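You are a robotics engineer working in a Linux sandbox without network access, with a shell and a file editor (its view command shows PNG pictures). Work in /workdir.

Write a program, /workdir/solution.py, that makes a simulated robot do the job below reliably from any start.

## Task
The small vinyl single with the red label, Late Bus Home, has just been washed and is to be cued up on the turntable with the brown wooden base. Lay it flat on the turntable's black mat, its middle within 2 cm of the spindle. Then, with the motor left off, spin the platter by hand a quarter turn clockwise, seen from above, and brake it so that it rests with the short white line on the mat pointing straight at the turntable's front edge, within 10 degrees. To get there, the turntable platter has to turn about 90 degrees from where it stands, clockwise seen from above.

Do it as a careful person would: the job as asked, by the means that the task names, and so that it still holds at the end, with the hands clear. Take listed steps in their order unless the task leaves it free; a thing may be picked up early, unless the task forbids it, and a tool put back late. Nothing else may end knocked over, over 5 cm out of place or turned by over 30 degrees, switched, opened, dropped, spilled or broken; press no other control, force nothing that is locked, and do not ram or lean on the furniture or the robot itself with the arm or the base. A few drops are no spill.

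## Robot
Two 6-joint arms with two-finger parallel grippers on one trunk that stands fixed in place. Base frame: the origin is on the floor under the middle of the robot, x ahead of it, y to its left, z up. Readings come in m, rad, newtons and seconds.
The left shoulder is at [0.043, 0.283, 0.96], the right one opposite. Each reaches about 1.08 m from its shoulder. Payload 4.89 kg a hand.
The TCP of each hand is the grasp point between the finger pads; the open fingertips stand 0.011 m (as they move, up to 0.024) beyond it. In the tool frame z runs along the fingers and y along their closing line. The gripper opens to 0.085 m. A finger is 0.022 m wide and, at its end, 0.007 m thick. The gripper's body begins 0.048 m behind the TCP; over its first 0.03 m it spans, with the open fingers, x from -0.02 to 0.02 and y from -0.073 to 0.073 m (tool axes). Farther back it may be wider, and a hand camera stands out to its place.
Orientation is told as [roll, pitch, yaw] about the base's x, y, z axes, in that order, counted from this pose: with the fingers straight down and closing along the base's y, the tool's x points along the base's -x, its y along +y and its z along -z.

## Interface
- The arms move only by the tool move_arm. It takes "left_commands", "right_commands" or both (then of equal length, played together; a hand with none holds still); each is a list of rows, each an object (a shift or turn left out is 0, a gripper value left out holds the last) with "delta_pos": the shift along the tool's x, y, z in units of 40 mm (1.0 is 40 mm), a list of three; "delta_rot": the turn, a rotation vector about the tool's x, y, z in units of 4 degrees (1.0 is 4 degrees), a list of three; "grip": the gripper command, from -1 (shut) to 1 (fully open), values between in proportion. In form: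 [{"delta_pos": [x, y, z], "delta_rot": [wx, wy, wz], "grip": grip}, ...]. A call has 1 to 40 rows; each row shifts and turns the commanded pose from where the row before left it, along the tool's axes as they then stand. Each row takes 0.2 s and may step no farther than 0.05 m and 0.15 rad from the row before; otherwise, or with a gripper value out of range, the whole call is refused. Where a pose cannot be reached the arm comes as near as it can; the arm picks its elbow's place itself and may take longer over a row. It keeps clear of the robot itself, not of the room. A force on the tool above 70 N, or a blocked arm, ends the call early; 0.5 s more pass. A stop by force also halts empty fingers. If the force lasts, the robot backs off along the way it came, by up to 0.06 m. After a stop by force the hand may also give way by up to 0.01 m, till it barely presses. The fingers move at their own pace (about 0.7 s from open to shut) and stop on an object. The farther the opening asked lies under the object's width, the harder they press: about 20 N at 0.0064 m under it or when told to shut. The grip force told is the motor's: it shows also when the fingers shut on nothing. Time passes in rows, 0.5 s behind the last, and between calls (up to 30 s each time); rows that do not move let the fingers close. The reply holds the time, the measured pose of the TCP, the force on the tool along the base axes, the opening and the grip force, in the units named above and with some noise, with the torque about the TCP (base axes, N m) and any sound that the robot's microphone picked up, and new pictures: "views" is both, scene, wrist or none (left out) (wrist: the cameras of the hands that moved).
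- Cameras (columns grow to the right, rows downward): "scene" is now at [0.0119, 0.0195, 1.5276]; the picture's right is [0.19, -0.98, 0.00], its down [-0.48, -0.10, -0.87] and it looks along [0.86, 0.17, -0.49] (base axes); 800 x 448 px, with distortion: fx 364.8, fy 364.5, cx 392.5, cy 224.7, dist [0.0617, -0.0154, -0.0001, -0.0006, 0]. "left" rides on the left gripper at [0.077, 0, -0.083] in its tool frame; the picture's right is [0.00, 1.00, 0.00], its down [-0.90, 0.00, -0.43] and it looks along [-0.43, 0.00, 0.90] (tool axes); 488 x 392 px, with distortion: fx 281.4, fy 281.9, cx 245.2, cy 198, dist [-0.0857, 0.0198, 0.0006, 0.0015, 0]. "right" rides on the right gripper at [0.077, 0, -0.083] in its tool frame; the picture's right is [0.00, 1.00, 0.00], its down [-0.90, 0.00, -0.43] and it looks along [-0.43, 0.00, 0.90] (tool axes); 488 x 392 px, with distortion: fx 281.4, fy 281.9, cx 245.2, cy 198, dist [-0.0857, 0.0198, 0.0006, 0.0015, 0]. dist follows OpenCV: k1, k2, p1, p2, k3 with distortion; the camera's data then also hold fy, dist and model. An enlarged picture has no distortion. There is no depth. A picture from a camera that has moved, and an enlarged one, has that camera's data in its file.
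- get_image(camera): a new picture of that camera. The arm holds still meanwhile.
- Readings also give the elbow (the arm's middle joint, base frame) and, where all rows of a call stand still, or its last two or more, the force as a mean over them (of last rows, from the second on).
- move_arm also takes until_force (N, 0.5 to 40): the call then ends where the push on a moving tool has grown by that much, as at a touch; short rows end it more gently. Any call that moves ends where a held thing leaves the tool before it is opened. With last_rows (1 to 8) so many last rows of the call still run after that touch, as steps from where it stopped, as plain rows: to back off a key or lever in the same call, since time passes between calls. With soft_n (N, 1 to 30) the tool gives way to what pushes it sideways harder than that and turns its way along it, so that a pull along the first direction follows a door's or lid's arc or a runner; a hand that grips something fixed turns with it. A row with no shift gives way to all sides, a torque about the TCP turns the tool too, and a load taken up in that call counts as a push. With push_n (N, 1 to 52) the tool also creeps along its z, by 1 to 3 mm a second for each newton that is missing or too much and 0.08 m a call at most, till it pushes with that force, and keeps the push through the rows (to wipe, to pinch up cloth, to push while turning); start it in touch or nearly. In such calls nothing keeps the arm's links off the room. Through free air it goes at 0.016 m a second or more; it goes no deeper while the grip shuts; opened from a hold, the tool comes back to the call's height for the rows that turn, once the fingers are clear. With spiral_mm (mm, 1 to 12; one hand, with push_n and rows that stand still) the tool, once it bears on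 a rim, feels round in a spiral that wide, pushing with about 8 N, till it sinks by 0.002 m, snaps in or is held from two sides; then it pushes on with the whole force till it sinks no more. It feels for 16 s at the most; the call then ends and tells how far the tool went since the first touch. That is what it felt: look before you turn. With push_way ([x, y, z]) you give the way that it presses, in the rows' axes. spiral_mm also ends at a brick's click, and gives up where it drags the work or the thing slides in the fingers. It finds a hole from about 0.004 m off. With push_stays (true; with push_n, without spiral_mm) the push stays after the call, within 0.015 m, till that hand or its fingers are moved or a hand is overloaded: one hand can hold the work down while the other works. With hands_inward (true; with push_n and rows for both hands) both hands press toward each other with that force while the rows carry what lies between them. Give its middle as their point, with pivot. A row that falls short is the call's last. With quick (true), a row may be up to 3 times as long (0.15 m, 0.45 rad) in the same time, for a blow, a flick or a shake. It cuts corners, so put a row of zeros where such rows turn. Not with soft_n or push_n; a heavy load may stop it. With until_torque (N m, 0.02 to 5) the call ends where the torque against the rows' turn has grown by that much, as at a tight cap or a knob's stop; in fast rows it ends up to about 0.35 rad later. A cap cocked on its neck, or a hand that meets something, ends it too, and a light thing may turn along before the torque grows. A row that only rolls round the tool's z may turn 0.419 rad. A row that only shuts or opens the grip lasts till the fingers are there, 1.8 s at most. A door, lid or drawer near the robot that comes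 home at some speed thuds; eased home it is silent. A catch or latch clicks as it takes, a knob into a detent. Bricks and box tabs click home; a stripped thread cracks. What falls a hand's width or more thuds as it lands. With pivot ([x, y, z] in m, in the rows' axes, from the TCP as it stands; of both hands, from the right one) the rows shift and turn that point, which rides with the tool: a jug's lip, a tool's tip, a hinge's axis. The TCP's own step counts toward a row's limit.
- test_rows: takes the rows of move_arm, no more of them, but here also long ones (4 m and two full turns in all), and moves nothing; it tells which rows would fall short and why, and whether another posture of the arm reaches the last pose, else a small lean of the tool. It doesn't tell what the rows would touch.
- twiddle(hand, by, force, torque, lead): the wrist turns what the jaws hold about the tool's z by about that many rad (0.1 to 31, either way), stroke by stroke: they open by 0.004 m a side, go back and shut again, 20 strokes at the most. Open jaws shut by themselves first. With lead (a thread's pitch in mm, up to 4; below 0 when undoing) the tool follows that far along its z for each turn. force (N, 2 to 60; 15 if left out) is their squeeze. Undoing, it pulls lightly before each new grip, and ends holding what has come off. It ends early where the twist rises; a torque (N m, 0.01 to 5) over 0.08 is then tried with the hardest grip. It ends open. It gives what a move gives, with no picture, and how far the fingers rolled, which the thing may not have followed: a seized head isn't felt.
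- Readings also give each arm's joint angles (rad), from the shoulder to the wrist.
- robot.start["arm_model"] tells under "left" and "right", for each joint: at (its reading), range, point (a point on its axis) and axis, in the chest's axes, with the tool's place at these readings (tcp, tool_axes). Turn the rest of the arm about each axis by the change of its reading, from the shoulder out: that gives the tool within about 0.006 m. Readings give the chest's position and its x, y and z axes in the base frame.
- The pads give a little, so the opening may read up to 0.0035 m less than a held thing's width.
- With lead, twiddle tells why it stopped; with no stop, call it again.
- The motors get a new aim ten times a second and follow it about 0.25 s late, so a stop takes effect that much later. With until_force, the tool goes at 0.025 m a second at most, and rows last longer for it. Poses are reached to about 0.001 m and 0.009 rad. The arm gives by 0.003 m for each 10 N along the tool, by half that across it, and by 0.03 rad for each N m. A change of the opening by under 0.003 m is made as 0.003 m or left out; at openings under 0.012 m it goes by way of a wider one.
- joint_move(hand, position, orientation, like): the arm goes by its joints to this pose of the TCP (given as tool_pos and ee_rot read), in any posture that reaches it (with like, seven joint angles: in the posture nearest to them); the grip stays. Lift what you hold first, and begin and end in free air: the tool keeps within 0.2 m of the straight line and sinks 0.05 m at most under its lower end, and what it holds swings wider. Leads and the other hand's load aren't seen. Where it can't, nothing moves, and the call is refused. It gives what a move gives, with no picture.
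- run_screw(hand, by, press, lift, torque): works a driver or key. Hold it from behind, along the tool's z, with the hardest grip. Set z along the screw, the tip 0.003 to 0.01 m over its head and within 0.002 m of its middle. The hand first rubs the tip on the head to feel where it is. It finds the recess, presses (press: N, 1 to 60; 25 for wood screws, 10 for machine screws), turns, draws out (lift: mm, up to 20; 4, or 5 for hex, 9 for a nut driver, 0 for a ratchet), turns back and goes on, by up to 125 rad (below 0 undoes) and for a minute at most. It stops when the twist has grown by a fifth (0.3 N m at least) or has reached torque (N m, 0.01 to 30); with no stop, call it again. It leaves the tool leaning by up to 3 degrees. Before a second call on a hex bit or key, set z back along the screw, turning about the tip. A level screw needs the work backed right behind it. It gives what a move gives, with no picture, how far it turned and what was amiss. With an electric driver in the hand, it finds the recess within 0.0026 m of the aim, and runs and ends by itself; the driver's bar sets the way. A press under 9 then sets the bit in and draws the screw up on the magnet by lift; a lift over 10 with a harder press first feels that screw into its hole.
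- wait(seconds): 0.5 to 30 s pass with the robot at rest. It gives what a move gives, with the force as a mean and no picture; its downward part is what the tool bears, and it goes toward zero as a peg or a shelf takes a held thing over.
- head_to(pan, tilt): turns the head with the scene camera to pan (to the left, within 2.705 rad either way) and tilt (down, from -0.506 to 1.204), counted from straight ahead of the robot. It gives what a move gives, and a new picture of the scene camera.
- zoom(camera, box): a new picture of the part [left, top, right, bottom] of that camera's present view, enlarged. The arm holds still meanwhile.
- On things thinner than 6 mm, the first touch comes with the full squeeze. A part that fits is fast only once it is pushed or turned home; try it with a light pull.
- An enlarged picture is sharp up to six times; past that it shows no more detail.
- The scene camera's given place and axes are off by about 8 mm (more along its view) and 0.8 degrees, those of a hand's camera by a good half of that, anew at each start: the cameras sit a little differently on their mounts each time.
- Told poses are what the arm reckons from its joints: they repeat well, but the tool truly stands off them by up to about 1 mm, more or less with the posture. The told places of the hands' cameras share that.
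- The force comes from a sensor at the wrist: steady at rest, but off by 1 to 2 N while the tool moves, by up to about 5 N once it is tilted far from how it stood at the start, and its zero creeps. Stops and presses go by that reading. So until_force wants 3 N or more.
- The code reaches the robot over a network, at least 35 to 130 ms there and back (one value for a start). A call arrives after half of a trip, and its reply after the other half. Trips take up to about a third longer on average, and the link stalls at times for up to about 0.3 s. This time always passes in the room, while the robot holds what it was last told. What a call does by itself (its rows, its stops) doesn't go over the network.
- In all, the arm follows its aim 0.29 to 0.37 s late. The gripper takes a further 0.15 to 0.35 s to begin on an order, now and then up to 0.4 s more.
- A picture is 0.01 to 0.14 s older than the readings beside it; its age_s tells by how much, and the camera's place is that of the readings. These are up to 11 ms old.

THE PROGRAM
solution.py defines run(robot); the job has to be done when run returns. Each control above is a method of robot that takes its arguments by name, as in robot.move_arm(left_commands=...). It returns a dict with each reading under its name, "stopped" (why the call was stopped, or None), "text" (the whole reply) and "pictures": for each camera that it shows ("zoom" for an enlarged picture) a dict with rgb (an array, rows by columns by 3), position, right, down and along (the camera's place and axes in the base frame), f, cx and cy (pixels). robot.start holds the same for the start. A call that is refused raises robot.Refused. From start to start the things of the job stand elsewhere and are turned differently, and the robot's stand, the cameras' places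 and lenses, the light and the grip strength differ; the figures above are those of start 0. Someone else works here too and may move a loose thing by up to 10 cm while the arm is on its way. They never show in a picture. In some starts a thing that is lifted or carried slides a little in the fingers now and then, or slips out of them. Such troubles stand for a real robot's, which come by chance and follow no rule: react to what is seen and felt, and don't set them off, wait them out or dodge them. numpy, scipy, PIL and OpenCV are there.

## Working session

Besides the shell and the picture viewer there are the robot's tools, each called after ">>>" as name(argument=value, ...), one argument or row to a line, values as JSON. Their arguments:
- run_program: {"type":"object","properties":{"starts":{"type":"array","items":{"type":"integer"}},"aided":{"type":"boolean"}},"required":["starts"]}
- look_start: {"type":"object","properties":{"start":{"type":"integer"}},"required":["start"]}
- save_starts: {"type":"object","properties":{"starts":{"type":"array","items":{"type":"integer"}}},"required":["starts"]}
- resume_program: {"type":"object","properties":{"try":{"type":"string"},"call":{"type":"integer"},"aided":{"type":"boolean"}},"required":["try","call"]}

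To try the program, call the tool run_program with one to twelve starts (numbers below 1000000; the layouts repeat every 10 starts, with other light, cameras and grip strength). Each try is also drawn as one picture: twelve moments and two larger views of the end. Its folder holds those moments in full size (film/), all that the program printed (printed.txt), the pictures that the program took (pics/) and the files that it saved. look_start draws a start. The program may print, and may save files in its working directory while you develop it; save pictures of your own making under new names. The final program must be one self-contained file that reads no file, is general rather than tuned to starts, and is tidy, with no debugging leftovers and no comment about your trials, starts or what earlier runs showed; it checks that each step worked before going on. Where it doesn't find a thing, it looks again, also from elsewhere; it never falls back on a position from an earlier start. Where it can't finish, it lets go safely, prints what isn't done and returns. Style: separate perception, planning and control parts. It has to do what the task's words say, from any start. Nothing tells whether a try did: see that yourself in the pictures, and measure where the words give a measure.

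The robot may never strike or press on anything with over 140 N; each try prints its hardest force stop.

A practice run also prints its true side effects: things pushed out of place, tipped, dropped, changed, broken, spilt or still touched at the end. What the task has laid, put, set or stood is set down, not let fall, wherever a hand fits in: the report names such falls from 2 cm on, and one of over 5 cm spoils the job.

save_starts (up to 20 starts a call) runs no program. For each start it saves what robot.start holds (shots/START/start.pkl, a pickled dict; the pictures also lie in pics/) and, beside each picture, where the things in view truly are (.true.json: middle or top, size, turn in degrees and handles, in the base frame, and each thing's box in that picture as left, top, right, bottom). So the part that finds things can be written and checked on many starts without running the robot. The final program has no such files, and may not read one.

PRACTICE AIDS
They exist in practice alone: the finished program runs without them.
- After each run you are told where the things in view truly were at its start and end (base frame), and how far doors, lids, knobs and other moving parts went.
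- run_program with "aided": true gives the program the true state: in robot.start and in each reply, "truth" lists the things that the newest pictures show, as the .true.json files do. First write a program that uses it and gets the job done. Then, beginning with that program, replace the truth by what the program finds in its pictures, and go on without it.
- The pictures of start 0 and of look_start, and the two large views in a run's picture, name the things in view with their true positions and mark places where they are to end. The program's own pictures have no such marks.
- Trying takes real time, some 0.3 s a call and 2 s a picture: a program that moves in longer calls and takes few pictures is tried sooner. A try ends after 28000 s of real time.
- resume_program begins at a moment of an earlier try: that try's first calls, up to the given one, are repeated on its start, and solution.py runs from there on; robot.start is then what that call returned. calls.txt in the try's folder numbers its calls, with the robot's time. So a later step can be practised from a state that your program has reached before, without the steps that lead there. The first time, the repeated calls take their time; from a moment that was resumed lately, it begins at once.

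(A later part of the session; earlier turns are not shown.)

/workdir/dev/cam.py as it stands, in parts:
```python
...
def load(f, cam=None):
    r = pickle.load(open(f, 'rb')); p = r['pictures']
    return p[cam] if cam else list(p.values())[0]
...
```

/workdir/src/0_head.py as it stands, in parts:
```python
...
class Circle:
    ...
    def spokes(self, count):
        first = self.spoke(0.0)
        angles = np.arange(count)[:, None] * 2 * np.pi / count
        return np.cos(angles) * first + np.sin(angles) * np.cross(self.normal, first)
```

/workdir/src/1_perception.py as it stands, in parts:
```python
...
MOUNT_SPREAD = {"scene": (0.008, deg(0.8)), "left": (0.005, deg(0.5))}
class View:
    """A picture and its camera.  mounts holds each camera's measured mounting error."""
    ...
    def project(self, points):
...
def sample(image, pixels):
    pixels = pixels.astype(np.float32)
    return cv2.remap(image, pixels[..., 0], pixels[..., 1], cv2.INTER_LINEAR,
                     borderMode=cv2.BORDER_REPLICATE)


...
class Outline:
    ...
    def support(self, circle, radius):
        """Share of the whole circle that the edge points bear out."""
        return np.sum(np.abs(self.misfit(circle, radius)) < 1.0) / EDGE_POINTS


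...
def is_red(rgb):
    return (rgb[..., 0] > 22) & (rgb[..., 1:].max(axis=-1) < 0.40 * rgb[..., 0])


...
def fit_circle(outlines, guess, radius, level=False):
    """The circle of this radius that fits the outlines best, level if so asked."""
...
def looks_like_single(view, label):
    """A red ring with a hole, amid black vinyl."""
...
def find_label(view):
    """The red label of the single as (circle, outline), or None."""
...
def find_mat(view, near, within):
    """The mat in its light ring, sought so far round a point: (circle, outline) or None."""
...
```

```bash
cd /workdir && cat src/1_perception.py && cat dev/tp.py
```

```text
# ======================================================================================
# Perception
# ======================================================================================

EDGE_POINTS = 120
MOUNT_SPREAD = {"scene": (0.008, deg(0.8)), "left": (0.005, deg(0.5))}


class View:
    """A picture and its camera.  mounts holds each camera's measured mounting error."""

    def __init__(self, picture, camera, mounts):
        self.camera, self.mounts = camera, mounts
        self.rgb = np.asarray(picture["rgb"], np.float32)
        self.told_position = np.asarray(picture["position"], float)
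        self.told_axes = np.array([picture[k] for k in ("right", "down", "along")], float)
        self.f = float(picture["f"])
        self.matrix = np.array([[self.f, 0, picture["cx"]],
                                [0, picture.get("fy", self.f), picture["cy"]], [0, 0, 1.0]])
        self.dist = np.asarray(picture.get("dist", np.zeros(5)), float)

    def place(self, mount=None):
        """The camera's position and axes (rows: right, down, along)."""
        mount = self.mounts[self.camera] if mount is None else mount
        return (self.told_position + mount[:3] @ self.told_axes,
                rotation(mount[3:]) @ self.told_axes)

    def project(self, points):
        position, axes = self.place()
        local = (np.asarray(points) - position) @ axes.T
        flat = np.clip(local[..., :2] / np.maximum(local[..., 2:], 1e-3), -1.6, 1.6)
        x, y = flat[..., 0], flat[..., 1]
        k1, k2, p1, p2, k3 = self.dist
        r2 = x * x + y * y
        radial = 1 + r2 * (k1 + r2 * (k2 + r2 * k3))
        bent = np.stack([x * radial + 2 * p1 * x * y + p2 * (r2 + 2 * x * x),
                         y * radial + p1 * (r2 + 2 * y * y) + 2 * p2 * x * y], axis=-1)
        return bent * np.diag(self.matrix)[:2] + self.matrix[:2, 2]

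    def rays(self, pixels):
        """Directions of these pixels in the camera's own axes."""
        flat = cv2.undistortPoints(np.asarray(pixels, float).reshape(-1, 1, 2),
                                   self.matrix, self.dist).reshape(-1, 2)
        return np.column_stack([flat, np.ones(len(flat))])

    def shows(self, pixels):
        height, width = self.rgb.shape[:2]
        return np.all((pixels >= 0) & (pixels <= [width - 1, height - 1]), axis=-1)

    def log_grey(self):
        return np.log(cv2.GaussianBlur(self.rgb.mean(axis=2), (0, 0), 0.6) + 8)


def sample(image, pixels):
    pixels = pixels.astype(np.float32)
    return cv2.remap(image, pixels[..., 0], pixels[..., 1], cv2.INTER_LINEAR,
                     borderMode=cv2.BORDER_REPLICATE)


@dataclass
class Outline:
    """Edge points of a circle, as found in one view."""
    view: View
    rays: np.ndarray
    scale: np.ndarray       # pixels that each point moves per m of radius
    sunk: np.ndarray        # how far each point lies under the circle's plane

    def misfit(self, circle, radius, mount=None):
        """How many pixels each point lies outside that circle."""
        position, axes = self.view.place(mount)
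        rays = self.rays @ axes
        reach = ((circle.centre - position) @ circle.normal - self.sunk) / (rays @ circle.normal)
        offset = position + rays * reach[:, None] - circle.centre
        return (np.linalg.norm(offset, axis=1) - radius) * self.scale

    def support(self, circle, radius):
        """Share of the whole circle that the edge points bear out."""
        return np.sum(np.abs(self.misfit(circle, radius)) < 1.0) / EDGE_POINTS


def trace(view, circle, radius, span, image, accept, sunk=0.0):
    """Look across a circle's expected outline for the place where image steps down.

    span is the half-width of the search in pixels; accept judges the colours just inside
    and just outside; the half that faces the camera is taken to lie sunk lower.
    """
    spokes = circle.spokes(EDGE_POINTS)
    depth = np.where(spokes @ (view.place()[0] - circle.centre) > radius, sunk, 0.0)
    points = circle.centre + radius * spokes - depth[:, None] * circle.normal
    pixels = view.project(points)
    tangent = unit(np.roll(pixels, -1, axis=0) - np.roll(pixels, 1, axis=0))
    across = tangent[:, ::-1] * [1, -1]
    scale = np.sum((view.project(points + 0.001 * spokes) - pixels) * across, axis=1) / 0.001
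    across *= np.sign(scale)[:, None]

    steps = np.arange(-span - 3, span + 3.01, 0.25)
    profile = sample(image, pixels[:, None] + steps[None, :, None] * across[:, None])
    fall = profile[:, 8:-16] - profile[:, 16:-8]
    near = np.argmax(fall, axis=1)[:, None] + 12 + np.arange(-7, 8)
    window = np.take_along_axis(profile, near, axis=1)
    slope = np.maximum(window[:, :-1] - window[:, 1:], 0) ** 2 + 1e-9
    offset = np.sum(slope * (steps[near[:, :-1]] + 0.125), axis=1) / slope.sum(axis=1)

    edge = pixels + offset[:, None] * across
    inner, outer = (sample(view.rgb, (edge + side * across)[None])[0] for side in (-2.5, 1.5))
    good = accept(inner, outer) & view.shows(edge)
    if good.sum() < EDGE_POINTS / 4:
        return None
    return Outline(view, view.rays(edge[good]), np.abs(scale[good]), depth[good])


def is_red(rgb):
    return (rgb[..., 0] > 22) & (rgb[..., 1:].max(axis=-1) < 0.40 * rgb[..., 0])


def trace_label(view, label, span):
    def red_on_black(inner, outer):
        return is_red(inner) & (outer[:, 0] < 0.7 * inner[:, 0])
    redness = cv2.GaussianBlur(view.rgb[..., 0] - view.rgb[..., 1], (0, 0), 0.6)
    return trace(view, label, LABEL_RADIUS, span, redness, red_on_black)


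def trace_mat(view, mat, span):
    def light_outside(inner, outer):
        return outer.mean(axis=1) > 1.25 * inner.mean(axis=1) + 3
    darkness = -cv2.GaussianBlur(view.rgb.mean(axis=2), (0, 0), 0.6)
    return trace(view, mat, MAT_RADIUS, span, darkness, light_outside, MAT_THICKNESS)


def fit_circle(outlines, guess, radius, level=False):
    """The circle of this radius that fits the outlines best, level if so asked."""
    def circle(x):
        return Circle(guess.centre + x[:3], UP if level else unit(guess.normal + [*x[3:], 0]))

    def misfit(x):
        return np.concatenate([o.misfit(circle(x), radius) for o in outlines])

    scale = [0.001] * 3 + ([] if level else [0.02] * 2)
    return circle(least_squares(misfit, np.zeros(len(scale)), x_scale=scale, loss="cauchy",
                                f_scale=0.6, max_nfev=60).x)


def settle(view, guess, radius, tracer, spans, level=False):
    """Trace and fit in turn.  Gives (circle, outline), or None if the edge is not there."""
    for span in spans:
        outline = tracer(view, guess, span)
        if outline is None:
            return None
        guess = fit_circle([outline], guess, radius, level)
    return (guess, outline) if outline.support(guess, radius) > 0.5 else None


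def looks_like_single(view, label):
    """A red ring with a hole, amid black vinyl."""
    radii = np.array([0.010, 0.028, 0.040, 0.056, 0.072])[:, None, None]
    colours = sample(view.rgb, view.project(label.centre + radii * label.spokes(60)))
    red = is_red(colours)
    black = colours[3:, :, 0] < 0.6 * np.median(colours[1:3, :, 0])
    return red[0].mean() < 0.7 and red[1:3].mean() > 0.5 and (black & ~red[3:]).mean() > 0.6


def find_label(view):
    """The red label of the single as (circle, outline), or None."""
    mask = is_red(cv2.GaussianBlur(view.rgb, (0, 0), 0.7)).astype(np.uint8)
    mask = cv2.morphologyEx(mask, cv2.MORPH_CLOSE, np.ones((3, 3), np.uint8))
    contours = cv2.findContours(mask, cv2.RETR_EXTERNAL, cv2.CHAIN_APPROX_NONE)[0]
    position, axes = view.place()
    for contour in sorted(contours, key=cv2.contourArea, reverse=True)[:25]:
        hull = cv2.convexHull(contour).reshape(-1, 2)
        if len(hull) < 8 or cv2.contourArea(contour) < 100:
            continue
        rays = unit(view.rays(hull) @ axes)
        first, second = np.unravel_index(np.argmin(rays @ rays.T), (len(rays),) * 2)
        distance = 2 * LABEL_RADIUS / np.linalg.norm(rays[first] - rays[second])
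        if distance > 2.0:
            continue
        guess = Circle(position + distance * unit(rays[first] + rays[second]), UP)
        scale = np.full(len(hull), view.f / distance)
        rough = Outline(view, view.rays(hull), scale, np.zeros(len(hull)))
        guess = fit_circle([rough], guess, LABEL_RADIUS)
        if guess.normal[2] < 0.3 or not looks_like_single(view, guess):
            continue
        found = settle(view, guess, LABEL_RADIUS, trace_label, (3, 2))
        if found:
            return found
    return None


def find_mat(view, near, within):
    """The mat in its light ring, sought so far round a point: (circle, outline) or None."""
    cell = 0.0025
    ticks = np.arange(-within - 0.16, within + 0.16, cell)
    grid = near + np.stack(np.meshgrid(ticks, ticks, [0.0], indexing="ij"), axis=-1)[:, :, 0]
    pixels = view.project(grid)
    plan = sample(view.log_grey(), pixels)
    ridges = cv2.morphologyEx(plan, cv2.MORPH_TOPHAT, np.ones((7, 7), np.uint8))
    ridges = (np.minimum(ridges, 0.4) * view.shows(pixels)).astype(np.float32)

    ring = (MAT_RADIUS + PLATTER_RADIUS) / 2
    distance = np.hypot(*np.meshgrid(*[np.arange(-70, 71) * cell] * 2))
    best = (0.0, near, 1.0)
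    for size in np.arange(0.88, 1.121, 0.015):
        on, inside = (np.exp(-0.5 * ((distance - size * r) / 0.003) ** 2)
                      for r in (ring, ring - 0.018))
        score = cv2.filter2D(ridges, -1, on / on.sum() - inside / inside.sum(),
                             borderType=cv2.BORDER_CONSTANT)
        peak = np.unravel_index(np.argmax(score), score.shape)
        if score[peak] > best[0]:
            best = (score[peak], grid[peak], size)
    score, centre, size = best
    if score < 0.1:
        return None
    position = view.place()[0]
    guess = Circle(position + (centre - position) / size, UP)
    span = max(2.0, 0.004 * view.f / np.linalg.norm(guess.centre - position))
    return settle(view, guess, MAT_RADIUS, trace_mat, (span, 2, 1.5), level=True)


def calibrate(label, label_outlines, mat, mat_outlines):
    """Fit both circles and the cameras' mounting errors to all views together.

    Gives the label, the mat, the mounts and the worst view's typical misfit in pixels.
    """
    cameras = list(MOUNT_SPREAD)
    spread = np.concatenate([np.repeat(MOUNT_SPREAD[c], 3) for c in cameras])

    def unpack(x):
        return (Circle(label.centre + x[:3], unit(label.normal + [*x[3:5], 0])),
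                Circle(mat.centre + x[5:8], UP), dict(zip(cameras, x[8:].reshape(-1, 6))))

    def misfits(x):
        new_label, new_mat, mounts = unpack(x)
        return ([o.misfit(new_label, LABEL_RADIUS, mounts[o.view.camera]) for o in label_outlines]
                + [o.misfit(new_mat, MAT_RADIUS, mounts[o.view.camera]) for o in mat_outlines])

    def cost(x):
        softened = [np.arcsinh(m) * np.sqrt(60 / len(m)) for m in misfits(x)]
        return np.concatenate(softened + [x[8:] / spread])

    scale = np.concatenate([[0.001] * 3, [0.02] * 2, [0.001] * 3, spread / 5])
    x = least_squares(cost, np.zeros(len(scale)), x_scale=scale, max_nfev=100).x
    return (*unpack(x), max(np.median(np.abs(m)) for m in misfits(x)))


def find_front(view, mat):
    """Heading of the turntable's front: where its dark deck meets the wooden base."""
    smooth = cv2.GaussianBlur(view.rgb, (0, 0), 0.8)
    brown = (smooth[..., 0] - smooth[..., 2]) / (smooth.sum(axis=2) + 30)
    deck = mat.centre - PLATTER_HEIGHT * UP
    outward = np.arange(0.14, 0.20, 0.001)[:, None, None]
    sideways = np.arange(-0.13, 0.131, 0.004)[None, :, None]

    def contrast(angle):
        points = deck + outward * heading(angle) + sideways * heading(angle + np.pi / 2)
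        strip = sample(brown, view.project(points))
        return np.max(np.mean(strip[3:] - strip[:-3], axis=1))

    angles = bearing(-mat.centre) + deg(np.arange(-44, 44, 0.25))
    contrasts = np.array([contrast(a) for a in angles])
    return float(angles[np.argmax(contrasts)]) if contrasts.max() > 0.05 else None


def find_line(view, mat):
    """Heading of the short white line on the mat, or None."""
    angles = deg(np.arange(0, 360, 0.25))
    radii = np.linspace(*LINE_RADII, 8)[:, None, None]
    pixels = view.project(mat.centre + radii * heading(angles))
    polar = sample(view.log_grey(), pixels)
    beside = np.maximum(np.roll(polar, 16, axis=1), np.roll(polar, -16, axis=1))
    contrast = np.quantile((polar - beside) * view.shows(pixels), 0.25, axis=0)
    peak = np.argmax(contrast)
    if contrast[peak] < 0.5:
        return None
    offsets = wrap(angles - angles[peak])
    weights = np.maximum(contrast - contrast[peak] / 2, 0) * (np.abs(offsets) < deg(4))
    return float(angles[peak] + weights @ offsets / weights.sum())


import sys, glob, pickle, time
exec(open('/workdir/src/0_head.py').read()); exec(open('/workdir/src/1_perception.py').read())
np.set_printoptions(precision=1, suppress=True, linewidth=200)
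def tr(r, n):
    for t in r['truth']:
        if t['name'] == n: return t
for a in sys.argv[1:]: exec(a)
E=[]
for D in sorted(glob.glob('/workdir/runs/007_*')):
    mounts = {c: np.zeros(6) for c in MOUNT_SPREAD}
    def V(n):
        r = pickle.load(open(f'{D}/{n}.pkl', 'rb')); k = list(r['pictures'])[0]
        return View(r['pictures'][k], 'left' if k == 'left' else 'scene', mounts), r
    t0 = time.time()
    v, r = V('head'); C = np.array(tr(r, 'vinyl single')['centre']) + [0, 0, .001]; S = np.array(tr(r, 'turntable mat')['top'])
    l0 = find_label(v); m0 = find_mat(v, l0[0].centre, 0.7)
    l1 = find_label(V('zC')[0]); m1 = find_mat(V('zS')[0], m0[0].centre, 0.05)
    ls = [l1] + [find_label(V(n)[0]) for n in ('v0', 'v3', 'v4')]
    ms = [m1] + [find_mat(V(n)[0], m1[0].centre, 0.06) for n in ('v1', 'v2')]
    sup = [round(x[1].support(x[0], LABEL_RADIUS), 2) if x else None for x in ls] + [round(x[1].support(x[0], MAT_RADIUS), 2) if x else None for x in ms]
    lab, mat, mo, worst = calibrate(l1[0], [x[1] for x in ls if x], m1[0], [x[1] for x in ms if x])
    mounts.update(mo)
    out = [D[-7:], 'lab', (lab.centre - C) * 1000, '%.1f' % np.degrees(lab.tilt), 'mat', (mat.centre - S) * 1000, 'w%.2f' % worst, 'minsup', min(s or 0 for s in sup)]
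    out += ['mean', np.array([x[1].misfit(lab, LABEL_RADIUS).mean() for x in ls] + [x[1].misfit(mat, MAT_RADIUS).mean() for x in ms])*10]
    for n in ('zLift', 'zHeld', 'zEnd'):
        v, r = V(n); f = find_label(v); t = tr(r, 'vinyl single')
        out += [n, (f[0].centre - 0.001 * f[0].normal - t['centre']) * 1000, '%.1f' % (np.degrees(f[0].tilt) - t['tilt'])]
    fr = find_front(V('zS')[0], mat); v, r = V('zEnd')
    out += ['front %.1f line %.1f %.1f' % (np.degrees(fr) % 360, np.degrees(find_line(V('zS')[0], mat)), np.degrees(find_line(v, mat)) - 270 + tr(r, 'turntable platter')['now']), '%.0fs' % (time.time() - t0)]
    print(*out)
```

```bash
cd /workdir && cat dev/lib.py dev/lib2.py dev/e5.py dev/kin.py
```

```text
import numpy as np, cv2, pickle
from scipy.spatial.transform import Rotation as Rot
R0 = np.diag([-1.0, 1.0, -1.0])
def rpy2R(r): return Rot.from_euler('xyz', r).as_matrix() @ R0
def R2rpy(R): return Rot.from_matrix(R @ R0.T).as_euler('xyz')
def frame(z, y):
    z = np.array(z, float); z /= np.linalg.norm(z)
    y = np.array(y, float); y -= z * (y @ z); y /= np.linalg.norm(y)
    return np.column_stack([np.cross(y, z), y, z])
def rows_to(p0, Ra, p1, Rb, grip=None, step=0.04, turn=0.12):
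    rv = Rot.from_matrix(Ra.T @ Rb).as_rotvec()
    n = int(max(1, np.ceil(np.linalg.norm(p1 - p0) / step), np.ceil(np.linalg.norm(rv) / turn)))
    rows = []
    for i in range(n):
        R = Ra @ Rot.from_rotvec(rv * i / n).as_matrix()
        row = dict(delta_pos=(R.T @ (p1 - p0) / n / 0.04).tolist(), delta_rot=(rv / n / np.radians(4)).tolist())
        if grip is not None: row['grip'] = grip
        rows.append(row)
    return rows
class Bot:
    def __init__(s, robot):
        s.r = robot; s.last = robot.start; s.n = 0
    def pose(s, h): return np.array(s.last[h + '_tool_pos']), rpy2R(s.last[h + '_ee_rot'])
    def go(s, h, p, R=None, grip=None, step=0.04, turn=0.12, **kw):
        p0, Ra = s.pose(h)
        R = Ra if R is None else R
        rows = rows_to(p0, Ra, np.array(p, float), R, grip, step, turn)
        for i in range(0, len(rows), 40):
            s.last = s.r.move_arm(**{h + '_commands': rows[i:i + 40]}, **kw)
            if s.last['stopped']: break
        s.show(h)
        return s.last
    def show(s, h):
        l = s.last
        print(h, 't', l['time_s'], l[h + '_tool_pos'], l[h + '_ee_rot'], 'F', l[h + '_ft_force'], 'T', l[h + '_ft_torque'], 'w', l[h + '_width'], l[h + '_finger_force'], 'q', l[h + '_joint angles'], l['stopped'])
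    def keep(s, rep, name):
        pickle.dump(rep, open(name + '.pkl', 'wb'))
        return rep
    def snap(s, cam, name, box=None):
        rep = s.r.get_image(camera=cam) if box is None else s.r.zoom(camera=cam, box=box)
        return s.keep(rep, name)
LOG = open('log.txt', 'w')
UP = np.array([0, 0, 1.0])
def side(tilt, az=-90):
    t, a = np.radians(tilt), np.radians(az)
    return frame([np.cos(a)*np.cos(t), np.sin(a)*np.cos(t), -np.sin(t)], [0, 0, -1])
def gv(w): return float(np.clip(w / 0.085 * 2 - 1, -1, 1))
def pad(point, s, R, w):
    return np.asarray(point) + (s - 0.024) * R[:, 2] - w / 2 * R[:, 1], R
class Hand:
    def __init__(s, robot, h):
        s.r, s.h = robot, h; s.last = robot.start; s.sync()
    def sync(s):
        s.p, s.R = np.array(s.last[s.h + '_tool_pos']), rpy2R(s.last[s.h + '_ee_rot'])
    def path(s, poses, grip=None, step=0.04, turn=0.12, hold=0, **kw):
        rows = []; p, R = s.p, s.R
        for q, Q in poses:
            rows += rows_to(p, R, np.array(q, float), Q, grip, step, turn); p, R = np.array(q, float), Q
        rows += [dict(delta_pos=[0,0,0], delta_rot=[0,0,0])] * hold
        s.p, s.R = p, R
        for i in range(0, len(rows), 40):
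            s.last = s.r.move_arm(**{s.h + '_commands': rows[i:i + 40]}, **kw)
            if s.last['stopped']: s.sync(); break
        s.show(p)
        return s.last
    def grip(s, w, **kw):
        s.last = s.r.move_arm(**{s.h + '_commands': [dict(grip=gv(w))]}, **kw); s.show(s.p)
    def show(s, p):
        l, h = s.last, s.h
        T = {t['name']: t for t in l.get('truth', [])[::-1]}
        v = T.get('vinyl single'); q = T.get('turntable platter')
        rel = v and np.round(rpy2R(l[h + '_ee_rot']).T @ (np.array(v['centre']) - l[h + '_tool_pos']) * 1000).tolist()
        LOG.write(' '.join(map(str, [h[0], l['time_s'], 'err', np.round((l[h + '_tool_pos'] - p) * 1000, 1), 'F', l[h + '_ft_force'], 'w', l[h + '_width'], l[h + '_finger_force'], v and (v['centre'], v['tilt']), rel, q and q['now'], l['stopped'] or '', [(k, l[k]) for k in l if 'sound' in k or 'hear' in k] or ''])) + '\n'); LOG.flush()
def truth(rep, name):
    for t in rep['truth']:
        if t['name'] == name: return t
def peek(robot, X, half=(100, 56)):
    c = robot.cam
    v = np.array([c['right'], c['down'], c['along']]) @ (X - c['position'])
    u, w = c['cx'] + c['f'] * v[0] / v[2], c['cy'] + c['f'] * v[1] / v[2]
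    r = robot.zoom(camera='scene', box=[int(u - half[0]), int(w - half[1]), int(u + half[0]), int(w + half[1])])
    if 'truth' in r:
        t = truth(r, 'vinyl single'); q = truth(r, 'turntable platter')
        print('    truth', t and (t['centre'], t['tilt'], t['yaw']), q and q['now'])
    return r
def lean(tilt, az):
    t, a = np.radians(tilt), np.radians(az)
    return frame([np.cos(a)*np.cos(t), np.sin(a)*np.cos(t), -np.sin(t)], [-np.sin(a), np.cos(a), 0])
def look(X, R, d):
    a = np.radians(16)
    return X - R @ (np.array([0.077, 0, -0.083]) + d * np.array([-np.sin(a), 0, np.cos(a)])), R
def keep(r, name): pickle.dump(r, open(name + '.pkl', 'wb')); return r
def zoom(robot, c, X, half):
    v = np.array([c['right'], c['down'], c['along']]) @ (X - c['position'])
    u, w = c['cx'] + c['f'] * v[0] / v[2], c['cy'] + c['f'] * v[1] / v[2]
    h = half * c['f'] / v[2]
    return robot.zoom(camera='scene', box=[int(u - h), int(w - h * .56), int(u + h), int(w + h * .56)])
def run(robot):
    L, Rh = Hand(robot, 'left'), Hand(robot, 'right')
    Rh.path([([0.45, -0.48, 1.2], R0)]); L.path([([0.45, 0.48, 1.2], R0)])
    r = keep(robot.head_to(pan=0.0, tilt=0.6), 'head'); cam = r['pictures']['scene']
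    C = np.array(truth(r, 'vinyl single')['centre']) - [0, 0, 0.001]
    S = np.array(truth(r, 'turntable mat')['top'])
    keep(zoom(robot, cam, C, 0.19), 'zC'); keep(zoom(robot, cam, S, 0.26), 'zS')
    for i, (X, R, d) in enumerate([(C, lean(85, 0), 0.27), (S, lean(55, -30), 0.36), (S, side(50, -70), 0.36), (C, side(55, -60), 0.27), (C, side(32), 0.27)]):
        keep(L.path([look(X, R, d)], views='wrist', hold=1), 'v%d' % i)
    u = np.array([0, -1.0, 0]); RAD = 0.0875; w = 0.022
    rim = C - RAD * u
    R = side(25)
    L.path([pad(rim - 0.012 * u + 0.03 * UP, 0, R, w)], grip=gv(w))
    L.path([pad(rim - 0.012 * u - 0.004 * UP, 0, R, w)], step=0.005, until_force=5)
    L.path([pad(rim, 0.0095, R, w), pad(rim + 0.010 * UP + 0.004 * u, 0.034, R, w)], step=0.005, until_force=5)
    lever = RAD + 0.043 - 0.004
    def edge(a): return C + 0.043 * u + lever * (-np.cos(np.radians(a)) * u + np.sin(np.radians(a)) * UP)
    R = side(14)
    L.path([pad(edge(14), 0.034, R, 0.002)], step=0.005, turn=0.05)
    L.grip(0)
    L.path([(L.p + 0.03 * UP, R)], step=0.015)
    def edge2(a): return S + RAD * u + 2 * RAD * (-np.cos(np.radians(a)) * u + np.sin(np.radians(a)) * UP)
    R2 = side(25)
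    p, _ = pad(edge2(25), 0.03, R2, 0.002)
    L.path([(L.p + 0.055 * UP, side(18))], step=0.015)
    keep(zoom(robot, cam, C + 0.08 * UP, 0.19), 'zLift')
    p0 = L.p; p1 = np.array([p[0], p[1], L.p[2] + 0.02])
    for i in range(1, 5): L.path([(p0 + (p1 - p0) * i / 4, side(18 + 7 * i / 4))], step=0.025)
    L.path([(p + 0.015 * UP, R2)], step=0.01)
    keep(L.last, 'heldpose')
    r = keep(zoom(robot, cam, S + 0.05 * UP, 0.22), 'zHeld')
    v = np.array(truth(r, 'vinyl single')['centre'])
    rel = R2.T @ (v - L.last['left_tool_pos'])
    if L.last['left_width'] < 0.001:
        keep(robot.get_image(camera='scene'), 'lost'); print('LOST', v); return
    s0 = 0.024 - (rel[2] - RAD); off = -rel[0] * R2[:, 0]
    L.path([pad(edge2(25) + off + 0.001 * UP, s0, R2, 0.002)], step=0.005)
    L.grip(0.016)
    for a, s, t in [(20, s0, 28), (12, min(s0, 0.016), 34), (6, min(s0, 0.010), 39), (3.6, 0.005, 40)]:
        L.path([pad(edge2(a) + off, s, side(t), 0.016)], step=0.005, turn=0.04)
    L.path([(L.p - 0.018 * u, L.R)], step=0.004)
    L.path([(L.p + 0.1 * UP - 0.02 * u, L.R), ([0.45, 0.48, 1.2], R0)], grip=gv(0.016))
    keep(zoom(robot, cam, S, 0.26), 'zLaid')
    def at(a): return S + 0.112 * np.array([np.cos(np.radians(a)), np.sin(np.radians(a)), 0])
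    def yaw(a): return Rot.from_euler('z', a - 180, degrees=True).as_matrix() @ R0
    Rh.path([(at(225) + 0.1 * UP, yaw(225)), (at(225) + 0.034 * UP, yaw(225))], grip=-1)
    Rh.path([(at(225) + 0.015 * UP, yaw(225))], step=0.002, until_force=4)
    z = Rh.p[2] - S[2]
    Rh.path([(Rh.p, Rh.R)], hold=3, push_n=6)
    Rh.path([(at(a) + z * UP, yaw(a)) for a in np.arange(222, 134, -3)], hold=3, push_n=6)
    Rh.path([(Rh.p + 0.01 * UP, Rh.R)], step=0.003)
    Rh.path([(Rh.p + 0.1 * UP, Rh.R), ([0.45, -0.48, 1.2], R0)])
    keep(zoom(robot, cam, S, 0.26), 'zEnd')
import numpy as np
from scipy.spatial.transform import Rotation as Rot
class Kin:
    def __init__(s, start, h):
        m = start['arm_model'][h]; s.m = m
        s.A = np.array(start['chest axes']).T; s.o = np.array(start['chest position'])
        s.idx = [0,1,3,4,5,6]
    def fk(s, q):
        m = s.m; R = s.A.copy(); t = s.o.copy(); pts = []; axs = []
        for i in s.idx:
            p = np.array(m['point'][i]); a = np.array(m['axis'][i])
            pts.append(R @ p + t); axs.append(R @ a)
            Q = Rot.from_rotvec(a * (q[i] - m['at'][i])).as_matrix()
            t = t + R @ (p - Q @ p); R = R @ Q
        return R @ m['tcp'] + t, R @ np.array(m['tool_axes']).T, np.array(pts), np.array(axs)
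    def ik(s, p, R, q):
        q = np.array(q, float)
        for _ in range(100):
            P, Q, pts, axs = s.fk(q)
            e = np.r_[p - P, Rot.from_matrix(R @ Q.T).as_rotvec()]
            if np.abs(e).max() < 1e-5: break
            J = np.vstack([np.cross(axs, P - pts).T, axs.T])
            d = J.T @ np.linalg.solve(J @ J.T + 1e-5 * np.eye(6), e)
            q[s.idx] += d * min(1, 0.2 / np.abs(d).max())
        return q, np.abs(e).max()
```

```bash
cd /workdir && cat > dev/dbg1.py <<'EOF'
import sys, glob, pickle, time
exec(open('/workdir/src/0_head.py').read()); exec(open('/workdir/src/1_perception.py').read())
np.set_printoptions(precision=3, suppress=True, linewidth=200)
def tr(r, n):
    for t in r['truth']:
        if t['name'] == n: return t
for D in sorted(glob.glob('/workdir/runs/007_*')):
    mounts = {c: np.zeros(6) for c in MOUNT_SPREAD}
    def V(n):
        r = pickle.load(open(f'{D}/{n}.pkl', 'rb')); k = list(r['pictures'])[0]
        return View(r['pictures'][k], 'left' if k == 'left' else 'scene', mounts), r
    v, r = V('head'); C = np.array(tr(r, 'vinyl single')['centre']) + [0, 0, .001]; S = np.array(tr(r, 'turntable mat')['top'])
    l0 = find_label(v); m0 = find_mat(v, l0[0].centre, 0.7) if l0 else None
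    print(D, l0 and (l0[0].centre - C), m0 and (m0[0].centre - S))
    l1 = find_label(V('zC')[0]); m1 = m0 and find_mat(V('zS')[0], m0[0].centre, 0.05)
    print('   ', l1 and (l1[0].centre - C), m1 and (m1[0].centre - S))
EOF
python3 dev/dbg1.py
```

```text
/workdir/runs/007_start10 [-0.001 -0.011  0.005] [-0.002 -0.011  0.001]
    [ 0.002 -0.011  0.001] [-0.01  -0.01   0.007]
/workdir/runs/007_start11 [ 0.008 -0.006 -0.013] [ 0.019 -0.01  -0.019]
    [ 0.008 -0.007 -0.015] None
/workdir/runs/007_start17 [ 0.014  0.008 -0.003] [ 0.017  0.009 -0.004]
    [ 0.016  0.008 -0.005] [0.01  0.01  0.001]
/workdir/runs/007_start18 [-0.01   0.023 -0.009] [-0.002  0.02  -0.018]
    [-0.012  0.022 -0.009] None
/workdir/runs/007_start19 [-0.02  -0.013  0.017] [-0.01  -0.014  0.008]
    [-0.013 -0.013  0.011] [-0.022 -0.011  0.016]
/workdir/runs/007_start20 None None
    [ 0.015 -0.002  0.004] None
/workdir/runs/007_start3 [ 0.018 -0.005 -0.005] [ 0.018 -0.007 -0.015]
    [ 0.017 -0.006 -0.007] [ 0.01  -0.006 -0.009]
/workdir/runs/007_start4 [ 0.003 -0.007  0.014] [ 0.013 -0.006  0.004]
    [ 0.011 -0.006  0.007] [ 0.001 -0.004  0.013]
/workdir/runs/007_start5 [ 0.012  0.008 -0.004] [ 0.014  0.008 -0.008]
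    [ 0.012  0.008 -0.006] [ 0.007  0.009 -0.003]
/workdir/runs/007_start6 [-0.    -0.01   0.006] [ 0.013 -0.01  -0.008]
    [ 0.007 -0.009 -0.001] [-0.    -0.008  0.002]
```

View /workdir/start0/pics/000_scene.png

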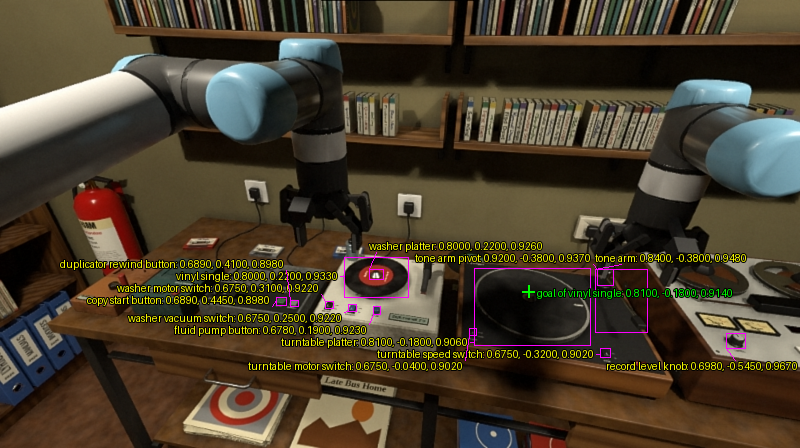

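```bash
cd /workdir && cat > dev/dbg2.py <<'EOF'
import sys, glob, pickle, time
exec(open('/workdir/src/0_head.py').read()); exec(open('/workdir/src/1_perception.py').read())
ims=[]
for s,n in [(11,'zS'),(18,'zS'),(20,'head'),(20,'zS')]:
    r = pickle.load(open(f'/workdir/runs/007_start{s}/{n}.pkl', 'rb')); k = list(r['pictures'])[0]
    ims.append(np.asarray(r['pictures'][k]['rgb']))
from PIL import Image
Image.fromarray(np.vstack([np.hstack(ims[:2]),np.hstack(ims[2:])])).save('/workdir/pics/d1.png')
EOF
python3 dev/dbg2.py
```

```text
(no output)
```

View /workdir/pics/d1.png

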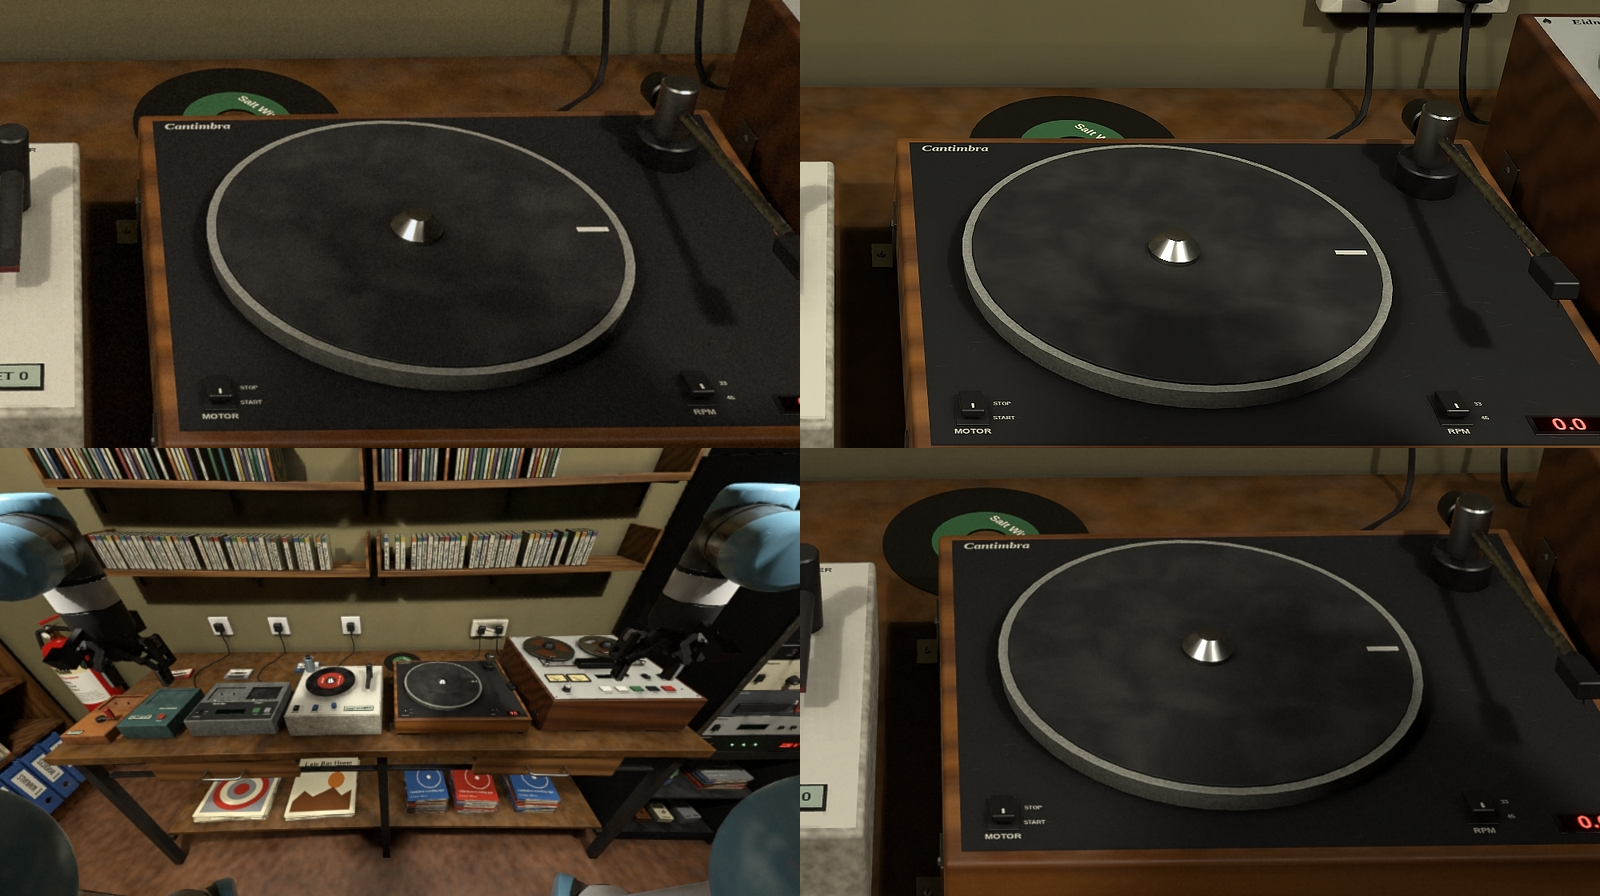

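```bash
cd /workdir && cat > dev/dbg3.py <<'EOF'
import sys, glob, pickle, time
exec(open('/workdir/src/0_head.py').read())
src=open('/workdir/src/1_perception.py').read()
src=src.replace("    if score < 0.1:\n","    print('   coarse',score,centre,size)\n    if score < 0.1:\n")
src=src.replace("        guess = fit_circle([outline], guess, radius, level)\n","        guess = fit_circle([outline], guess, radius, level)\n        print('      settle',span,len(outline.rays),guess.centre,outline.support(guess,radius)); DBG.append((outline,guess))\n")
src=src.replace("        if guess.normal[2] < 0.3 or","        print('   cand',guess.centre,guess.normal,looks_like_single(view,guess))\n        if guess.normal[2] < 0.3 or")
DBG=[]
exec(src)
np.set_printoptions(precision=3, suppress=True, linewidth=200)
def tr(r, n):
    for t in r['truth']:
        if t['name'] == n: return t
for s in (11,18,20):
    D=f'/workdir/runs/007_start{s}'
    mounts = {c: np.zeros(6) for c in MOUNT_SPREAD}
    def V(n):
        r = pickle.load(open(f'{D}/{n}.pkl', 'rb')); k = list(r['pictures'])[0]
        return View(r['pictures'][k], 'left' if k == 'left' else 'scene', mounts), r
    v, r = V('head'); C = np.array(tr(r, 'vinyl single')['centre']) + [0, 0, .001]; S = np.array(tr(r, 'turntable mat')['top'])
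    print(s, C, S)
    l0 = find_label(v); m0 = find_mat(v, C, 0.7)
    print('zoom')
    m1 = m0 and find_mat(V('zS')[0], m0[0].centre, 0.05)
EOF
python3 dev/dbg3.py
```

```text
11 [0.8   0.17  0.934] [ 0.81  -0.23   0.914]
   cand [ 0.3   -0.162  1.073] [0.328 0.05  0.943] False
   cand [ 0.045 -0.031  1.516] [0.253 0.202 0.946] False
   cand [0.341 0.273 1.004] [ 0.217 -0.09   0.972] False
   cand [0.853 0.173 0.889] [-0.116 -0.072  0.991] True
      settle 3 99 [0.808 0.164 0.921] 0.825
      settle 2 100 [0.808 0.164 0.921] 0.8333333333333334
   coarse 0.30410725 [ 0.777 -0.225  0.934] 0.9550000000000001
      settle 2.0 116 [ 0.829 -0.24   0.895] 0.9583333333333334
      settle 2 117 [ 0.829 -0.24   0.895] 0.9666666666666667
      settle 1.5 117 [ 0.829 -0.24   0.895] 0.9666666666666667
zoom
   coarse 0.24913785 [ 0.827 -0.24   0.895] 1.0300000000000002
      settle 6.023453063148933 120 [ 0.812 -0.236  0.909] 0.4083333333333333
      settle 2 120 [ 0.813 -0.237  0.908] 0.39166666666666666
      settle 1.5 120 [ 0.813 -0.237  0.908] 0.4
18 [0.85  0.17  0.934] [ 0.86  -0.23   0.914]
   cand [ 0.249 -0.121  1.161] [-0.281 -0.585  0.761] False
   cand [0.503 0.576 1.172] [ 0.567 -0.818  0.1  ] False
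   cand [0.34  0.285 1.023] [ 0.205 -0.102  0.973] False
   cand [0.925 0.215 0.864] [-0.077 -0.1    0.992] True
      settle 3 114 [0.839 0.193 0.925] 0.95
      settle 2 115 [0.84  0.193 0.925] 0.9583333333333334
   coarse 0.311142 [ 0.805 -0.195  0.934] 0.9400000000000001
      settle 2.0 104 [ 0.857 -0.209  0.897] 0.825
      settle 2 106 [ 0.858 -0.21   0.896] 0.85
      settle 1.5 106 [ 0.858 -0.21   0.897] 0.85
zoom
   coarse 0.25782833 [ 0.853 -0.21   0.897] 1.0150000000000001
      settle 6.104330463829507 113 [ 0.852 -0.209  0.9  ] 0.35
      settle 2 114 [ 0.852 -0.209  0.899] 0.35833333333333334
      settle 1.5 108 [ 0.849 -0.208  0.901] 0.45
20 [0.8   0.22  0.934] [ 0.81  -0.18   0.914]
   cand [ 0.305 -0.145  1.081] [-0.318 -0.38   0.869] False
   cand [0.86  1.113 1.049] [-0.491  0.144  0.859] False
   cand [0.349 0.299 1.009] [ 0.205 -0.098  0.974] False
   cand [ 0.053 -0.017  1.528] [-0.384 -0.912  0.142] False
   coarse 0.3202034 [ 0.81  -0.178  0.934] 1.0
      settle 2.0 114 [ 0.832 -0.182  0.919] 0.95
      settle 2 116 [ 0.832 -0.182  0.919] 0.9583333333333334
      settle 1.5 115 [ 0.832 -0.182  0.919] 0.9583333333333334
zoom
   coarse 0.2581969 [ 0.829 -0.182  0.919] 1.0300000000000002
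      settle 6.154668141187374 120 [ 0.818 -0.18   0.928] 0.5083333333333333
      settle 2 120 [ 0.818 -0.18   0.928] 0.48333333333333334
      settle 1.5 120 [ 0.818 -0.18   0.928] 0.5
```

```bash
cd /workdir && cat > dev/dbg4.py <<'EOF'
import sys, glob, pickle, time, json
exec(open('/workdir/src/0_head.py').read()); exec(open('/workdir/src/1_perception.py').read())
from PIL import Image
def tr(r, n):
    for t in r['truth']:
        if t['name'] == n: return t
tiles=[]
for D in sorted(glob.glob('/workdir/runs/007_*')):
    mounts = {c: np.zeros(6) for c in MOUNT_SPREAD}
    r = pickle.load(open(f'{D}/head.pkl', 'rb')); v=View(r['pictures']['scene'],'scene',mounts)
    C = np.array(tr(r, 'vinyl single')['centre'])
    u,w = v.project(C).astype(int)
    crop=v.rgb[w-20:w+20,u-30:u+30]
    m=is_red(cv2.GaussianBlur(v.rgb,(0,0),0.7))[w-20:w+20,u-30:u+30]
    print(D[-7:], m.sum(), np.median(crop[m],axis=0), v.f)
    tiles.append(np.vstack([crop, np.dstack([m*255.]*3)]))
im=np.vstack([np.hstack(tiles[:5]),np.hstack(tiles[5:])]).astype(np.uint8)
Image.fromarray(cv2.resize(im,None,fx=4,fy=4,interpolation=cv2.INTER_NEAREST)).save('pics/d2.png')
EOF
python3 dev/dbg4.py
```

```text
start10 305 [132.  44.  31.] 294.5
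start11 204 [161.  58.  42.] 285.2
start17 455 [172.  54.  39.] 339.5
start18 247 [180.  63.  45.] 365.4
start19 274 [180.  63.  44.] 322.6
start20 160 [148.  53.  40.] 278.0
_start3 243 [152.  52.  35.] 291.0
_start4 260 [148.   53.   39.5] 308.4
_start5 409 [123.  42.  31.] 349.8
_start6 175 [152.  54.  41.] 266.7
```

View /workdir/pics/d2.png

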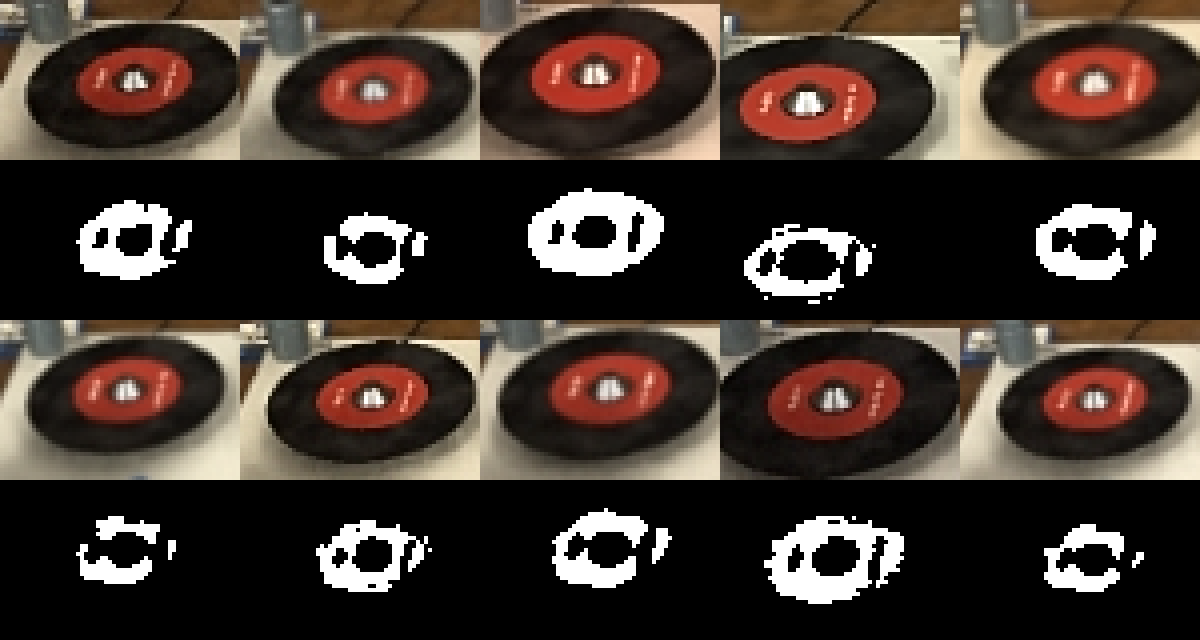

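```bash
cd /workdir && cat > dev/dbg5.py <<'EOF'
import sys, glob, pickle, time, json
exec(open('/workdir/src/0_head.py').read()); exec(open('/workdir/src/1_perception.py').read())
np.set_printoptions(precision=2, suppress=True, linewidth=200)
def tr(r, n):
    for t in r['truth']:
        if t['name'] == n: return t
def feat(c): return np.stack([c[...,0], c[...,1]/c[...,0], c[...,2]/c[...,0], (c[...,1]-c[...,2])/(c[...,0]-c[...,2])],-1)
for D in sorted(glob.glob('/workdir/runs/007_*')):
    mounts = {c: np.zeros(6) for c in MOUNT_SPREAD}
    out=[D[-7:]]
    for n in ('zC','v0','v4','zHeld'):
        r = pickle.load(open(f'{D}/{n}.pkl', 'rb')); k = list(r['pictures'])[0]
        v=View(r['pictures'][k], 'left' if k == 'left' else 'scene', mounts)
        f=find_label(v)
        if not f: out.append('NONE'); continue
        c=sample(v.rgb, v.project(f[0].centre+np.array([.026,.04])[:,None,None]*f[0].spokes(60))).reshape(-1,3)
        out.append(feat(np.median(c,axis=0)))
    r = pickle.load(open(f'{D}/zS.pkl', 'rb')); v=View(r['pictures']['zoom'],'scene',mounts)
    S = np.array(tr(r, 'turntable mat')['top'])
    pts=np.array([[S[0]+0.3,S[1]+y,0.82] for y in np.linspace(-.15,0,30)])
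    c=sample(v.rgb,v.project(pts)[None])[0]; out+=['bench',feat(np.median(c,axis=0))]
    print(*out)
EOF
python3 dev/dbg5.py
```

```text
start10 [120.85   0.27   0.17   0.12] [134.25   0.32   0.22   0.13] [186.63   0.35   0.25   0.13] [118.25   0.26   0.16   0.12] bench [69.36  0.61  0.24  0.48]
start11 [149.08   0.3    0.21   0.12] [124.07   0.3    0.2    0.12] [192.87   0.34   0.24   0.13] [116.75   0.29   0.19   0.12] bench [79.22  0.63  0.27  0.48]
start17 [139.49   0.26   0.17   0.11] [109.78   0.34   0.27   0.1 ] [167.92   0.38   0.31   0.1 ] [108.26   0.24   0.15   0.1 ] bench [62.48  0.6   0.4   0.33]
start18 [153.89   0.31   0.22   0.13] [124.56   0.32   0.23   0.12] [188.6    0.36   0.26   0.13] [151.     0.31   0.21   0.13] bench [79.03  0.68  0.32  0.53]
start19 [140.3    0.28   0.18   0.13] [122.69   0.33   0.23   0.12] [171.71   0.36   0.27   0.13] [135.3    0.28   0.17   0.13] bench [81.3   0.58  0.27  0.42]
start20 [132.55   0.3    0.21   0.12] [125.56   0.34   0.25   0.12] [180.84   0.36   0.28   0.12] [131.75   0.29   0.2    0.12] bench [35.99  0.96  0.86  0.75]
_start3 [125.28   0.28   0.18   0.13] [129.25   0.32   0.22   0.13] [180.96   0.35   0.25   0.14] [124.05   0.27   0.17   0.12] bench [68.05  0.61  0.24  0.49]
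_start4 [123.36   0.28   0.19   0.11] [126.08   0.34   0.25   0.11] [169.44   0.35   0.27   0.11] [120.79   0.29   0.19   0.12] bench [63.61  0.95  0.83  0.7 ]
_start5 [107.99   0.27   0.19   0.1 ] [136.2    0.34   0.27   0.1 ] [182.88   0.37   0.29   0.11] [106.79   0.26   0.18   0.1 ] bench [36.39  0.69  0.32  0.55]
_start6 [144.82   0.3    0.21   0.12] [123.94   0.33   0.24   0.11] [171.25   0.35   0.27   0.12] [140.52   0.29   0.2    0.11] bench [84.27  0.66  0.31  0.5 ]
```

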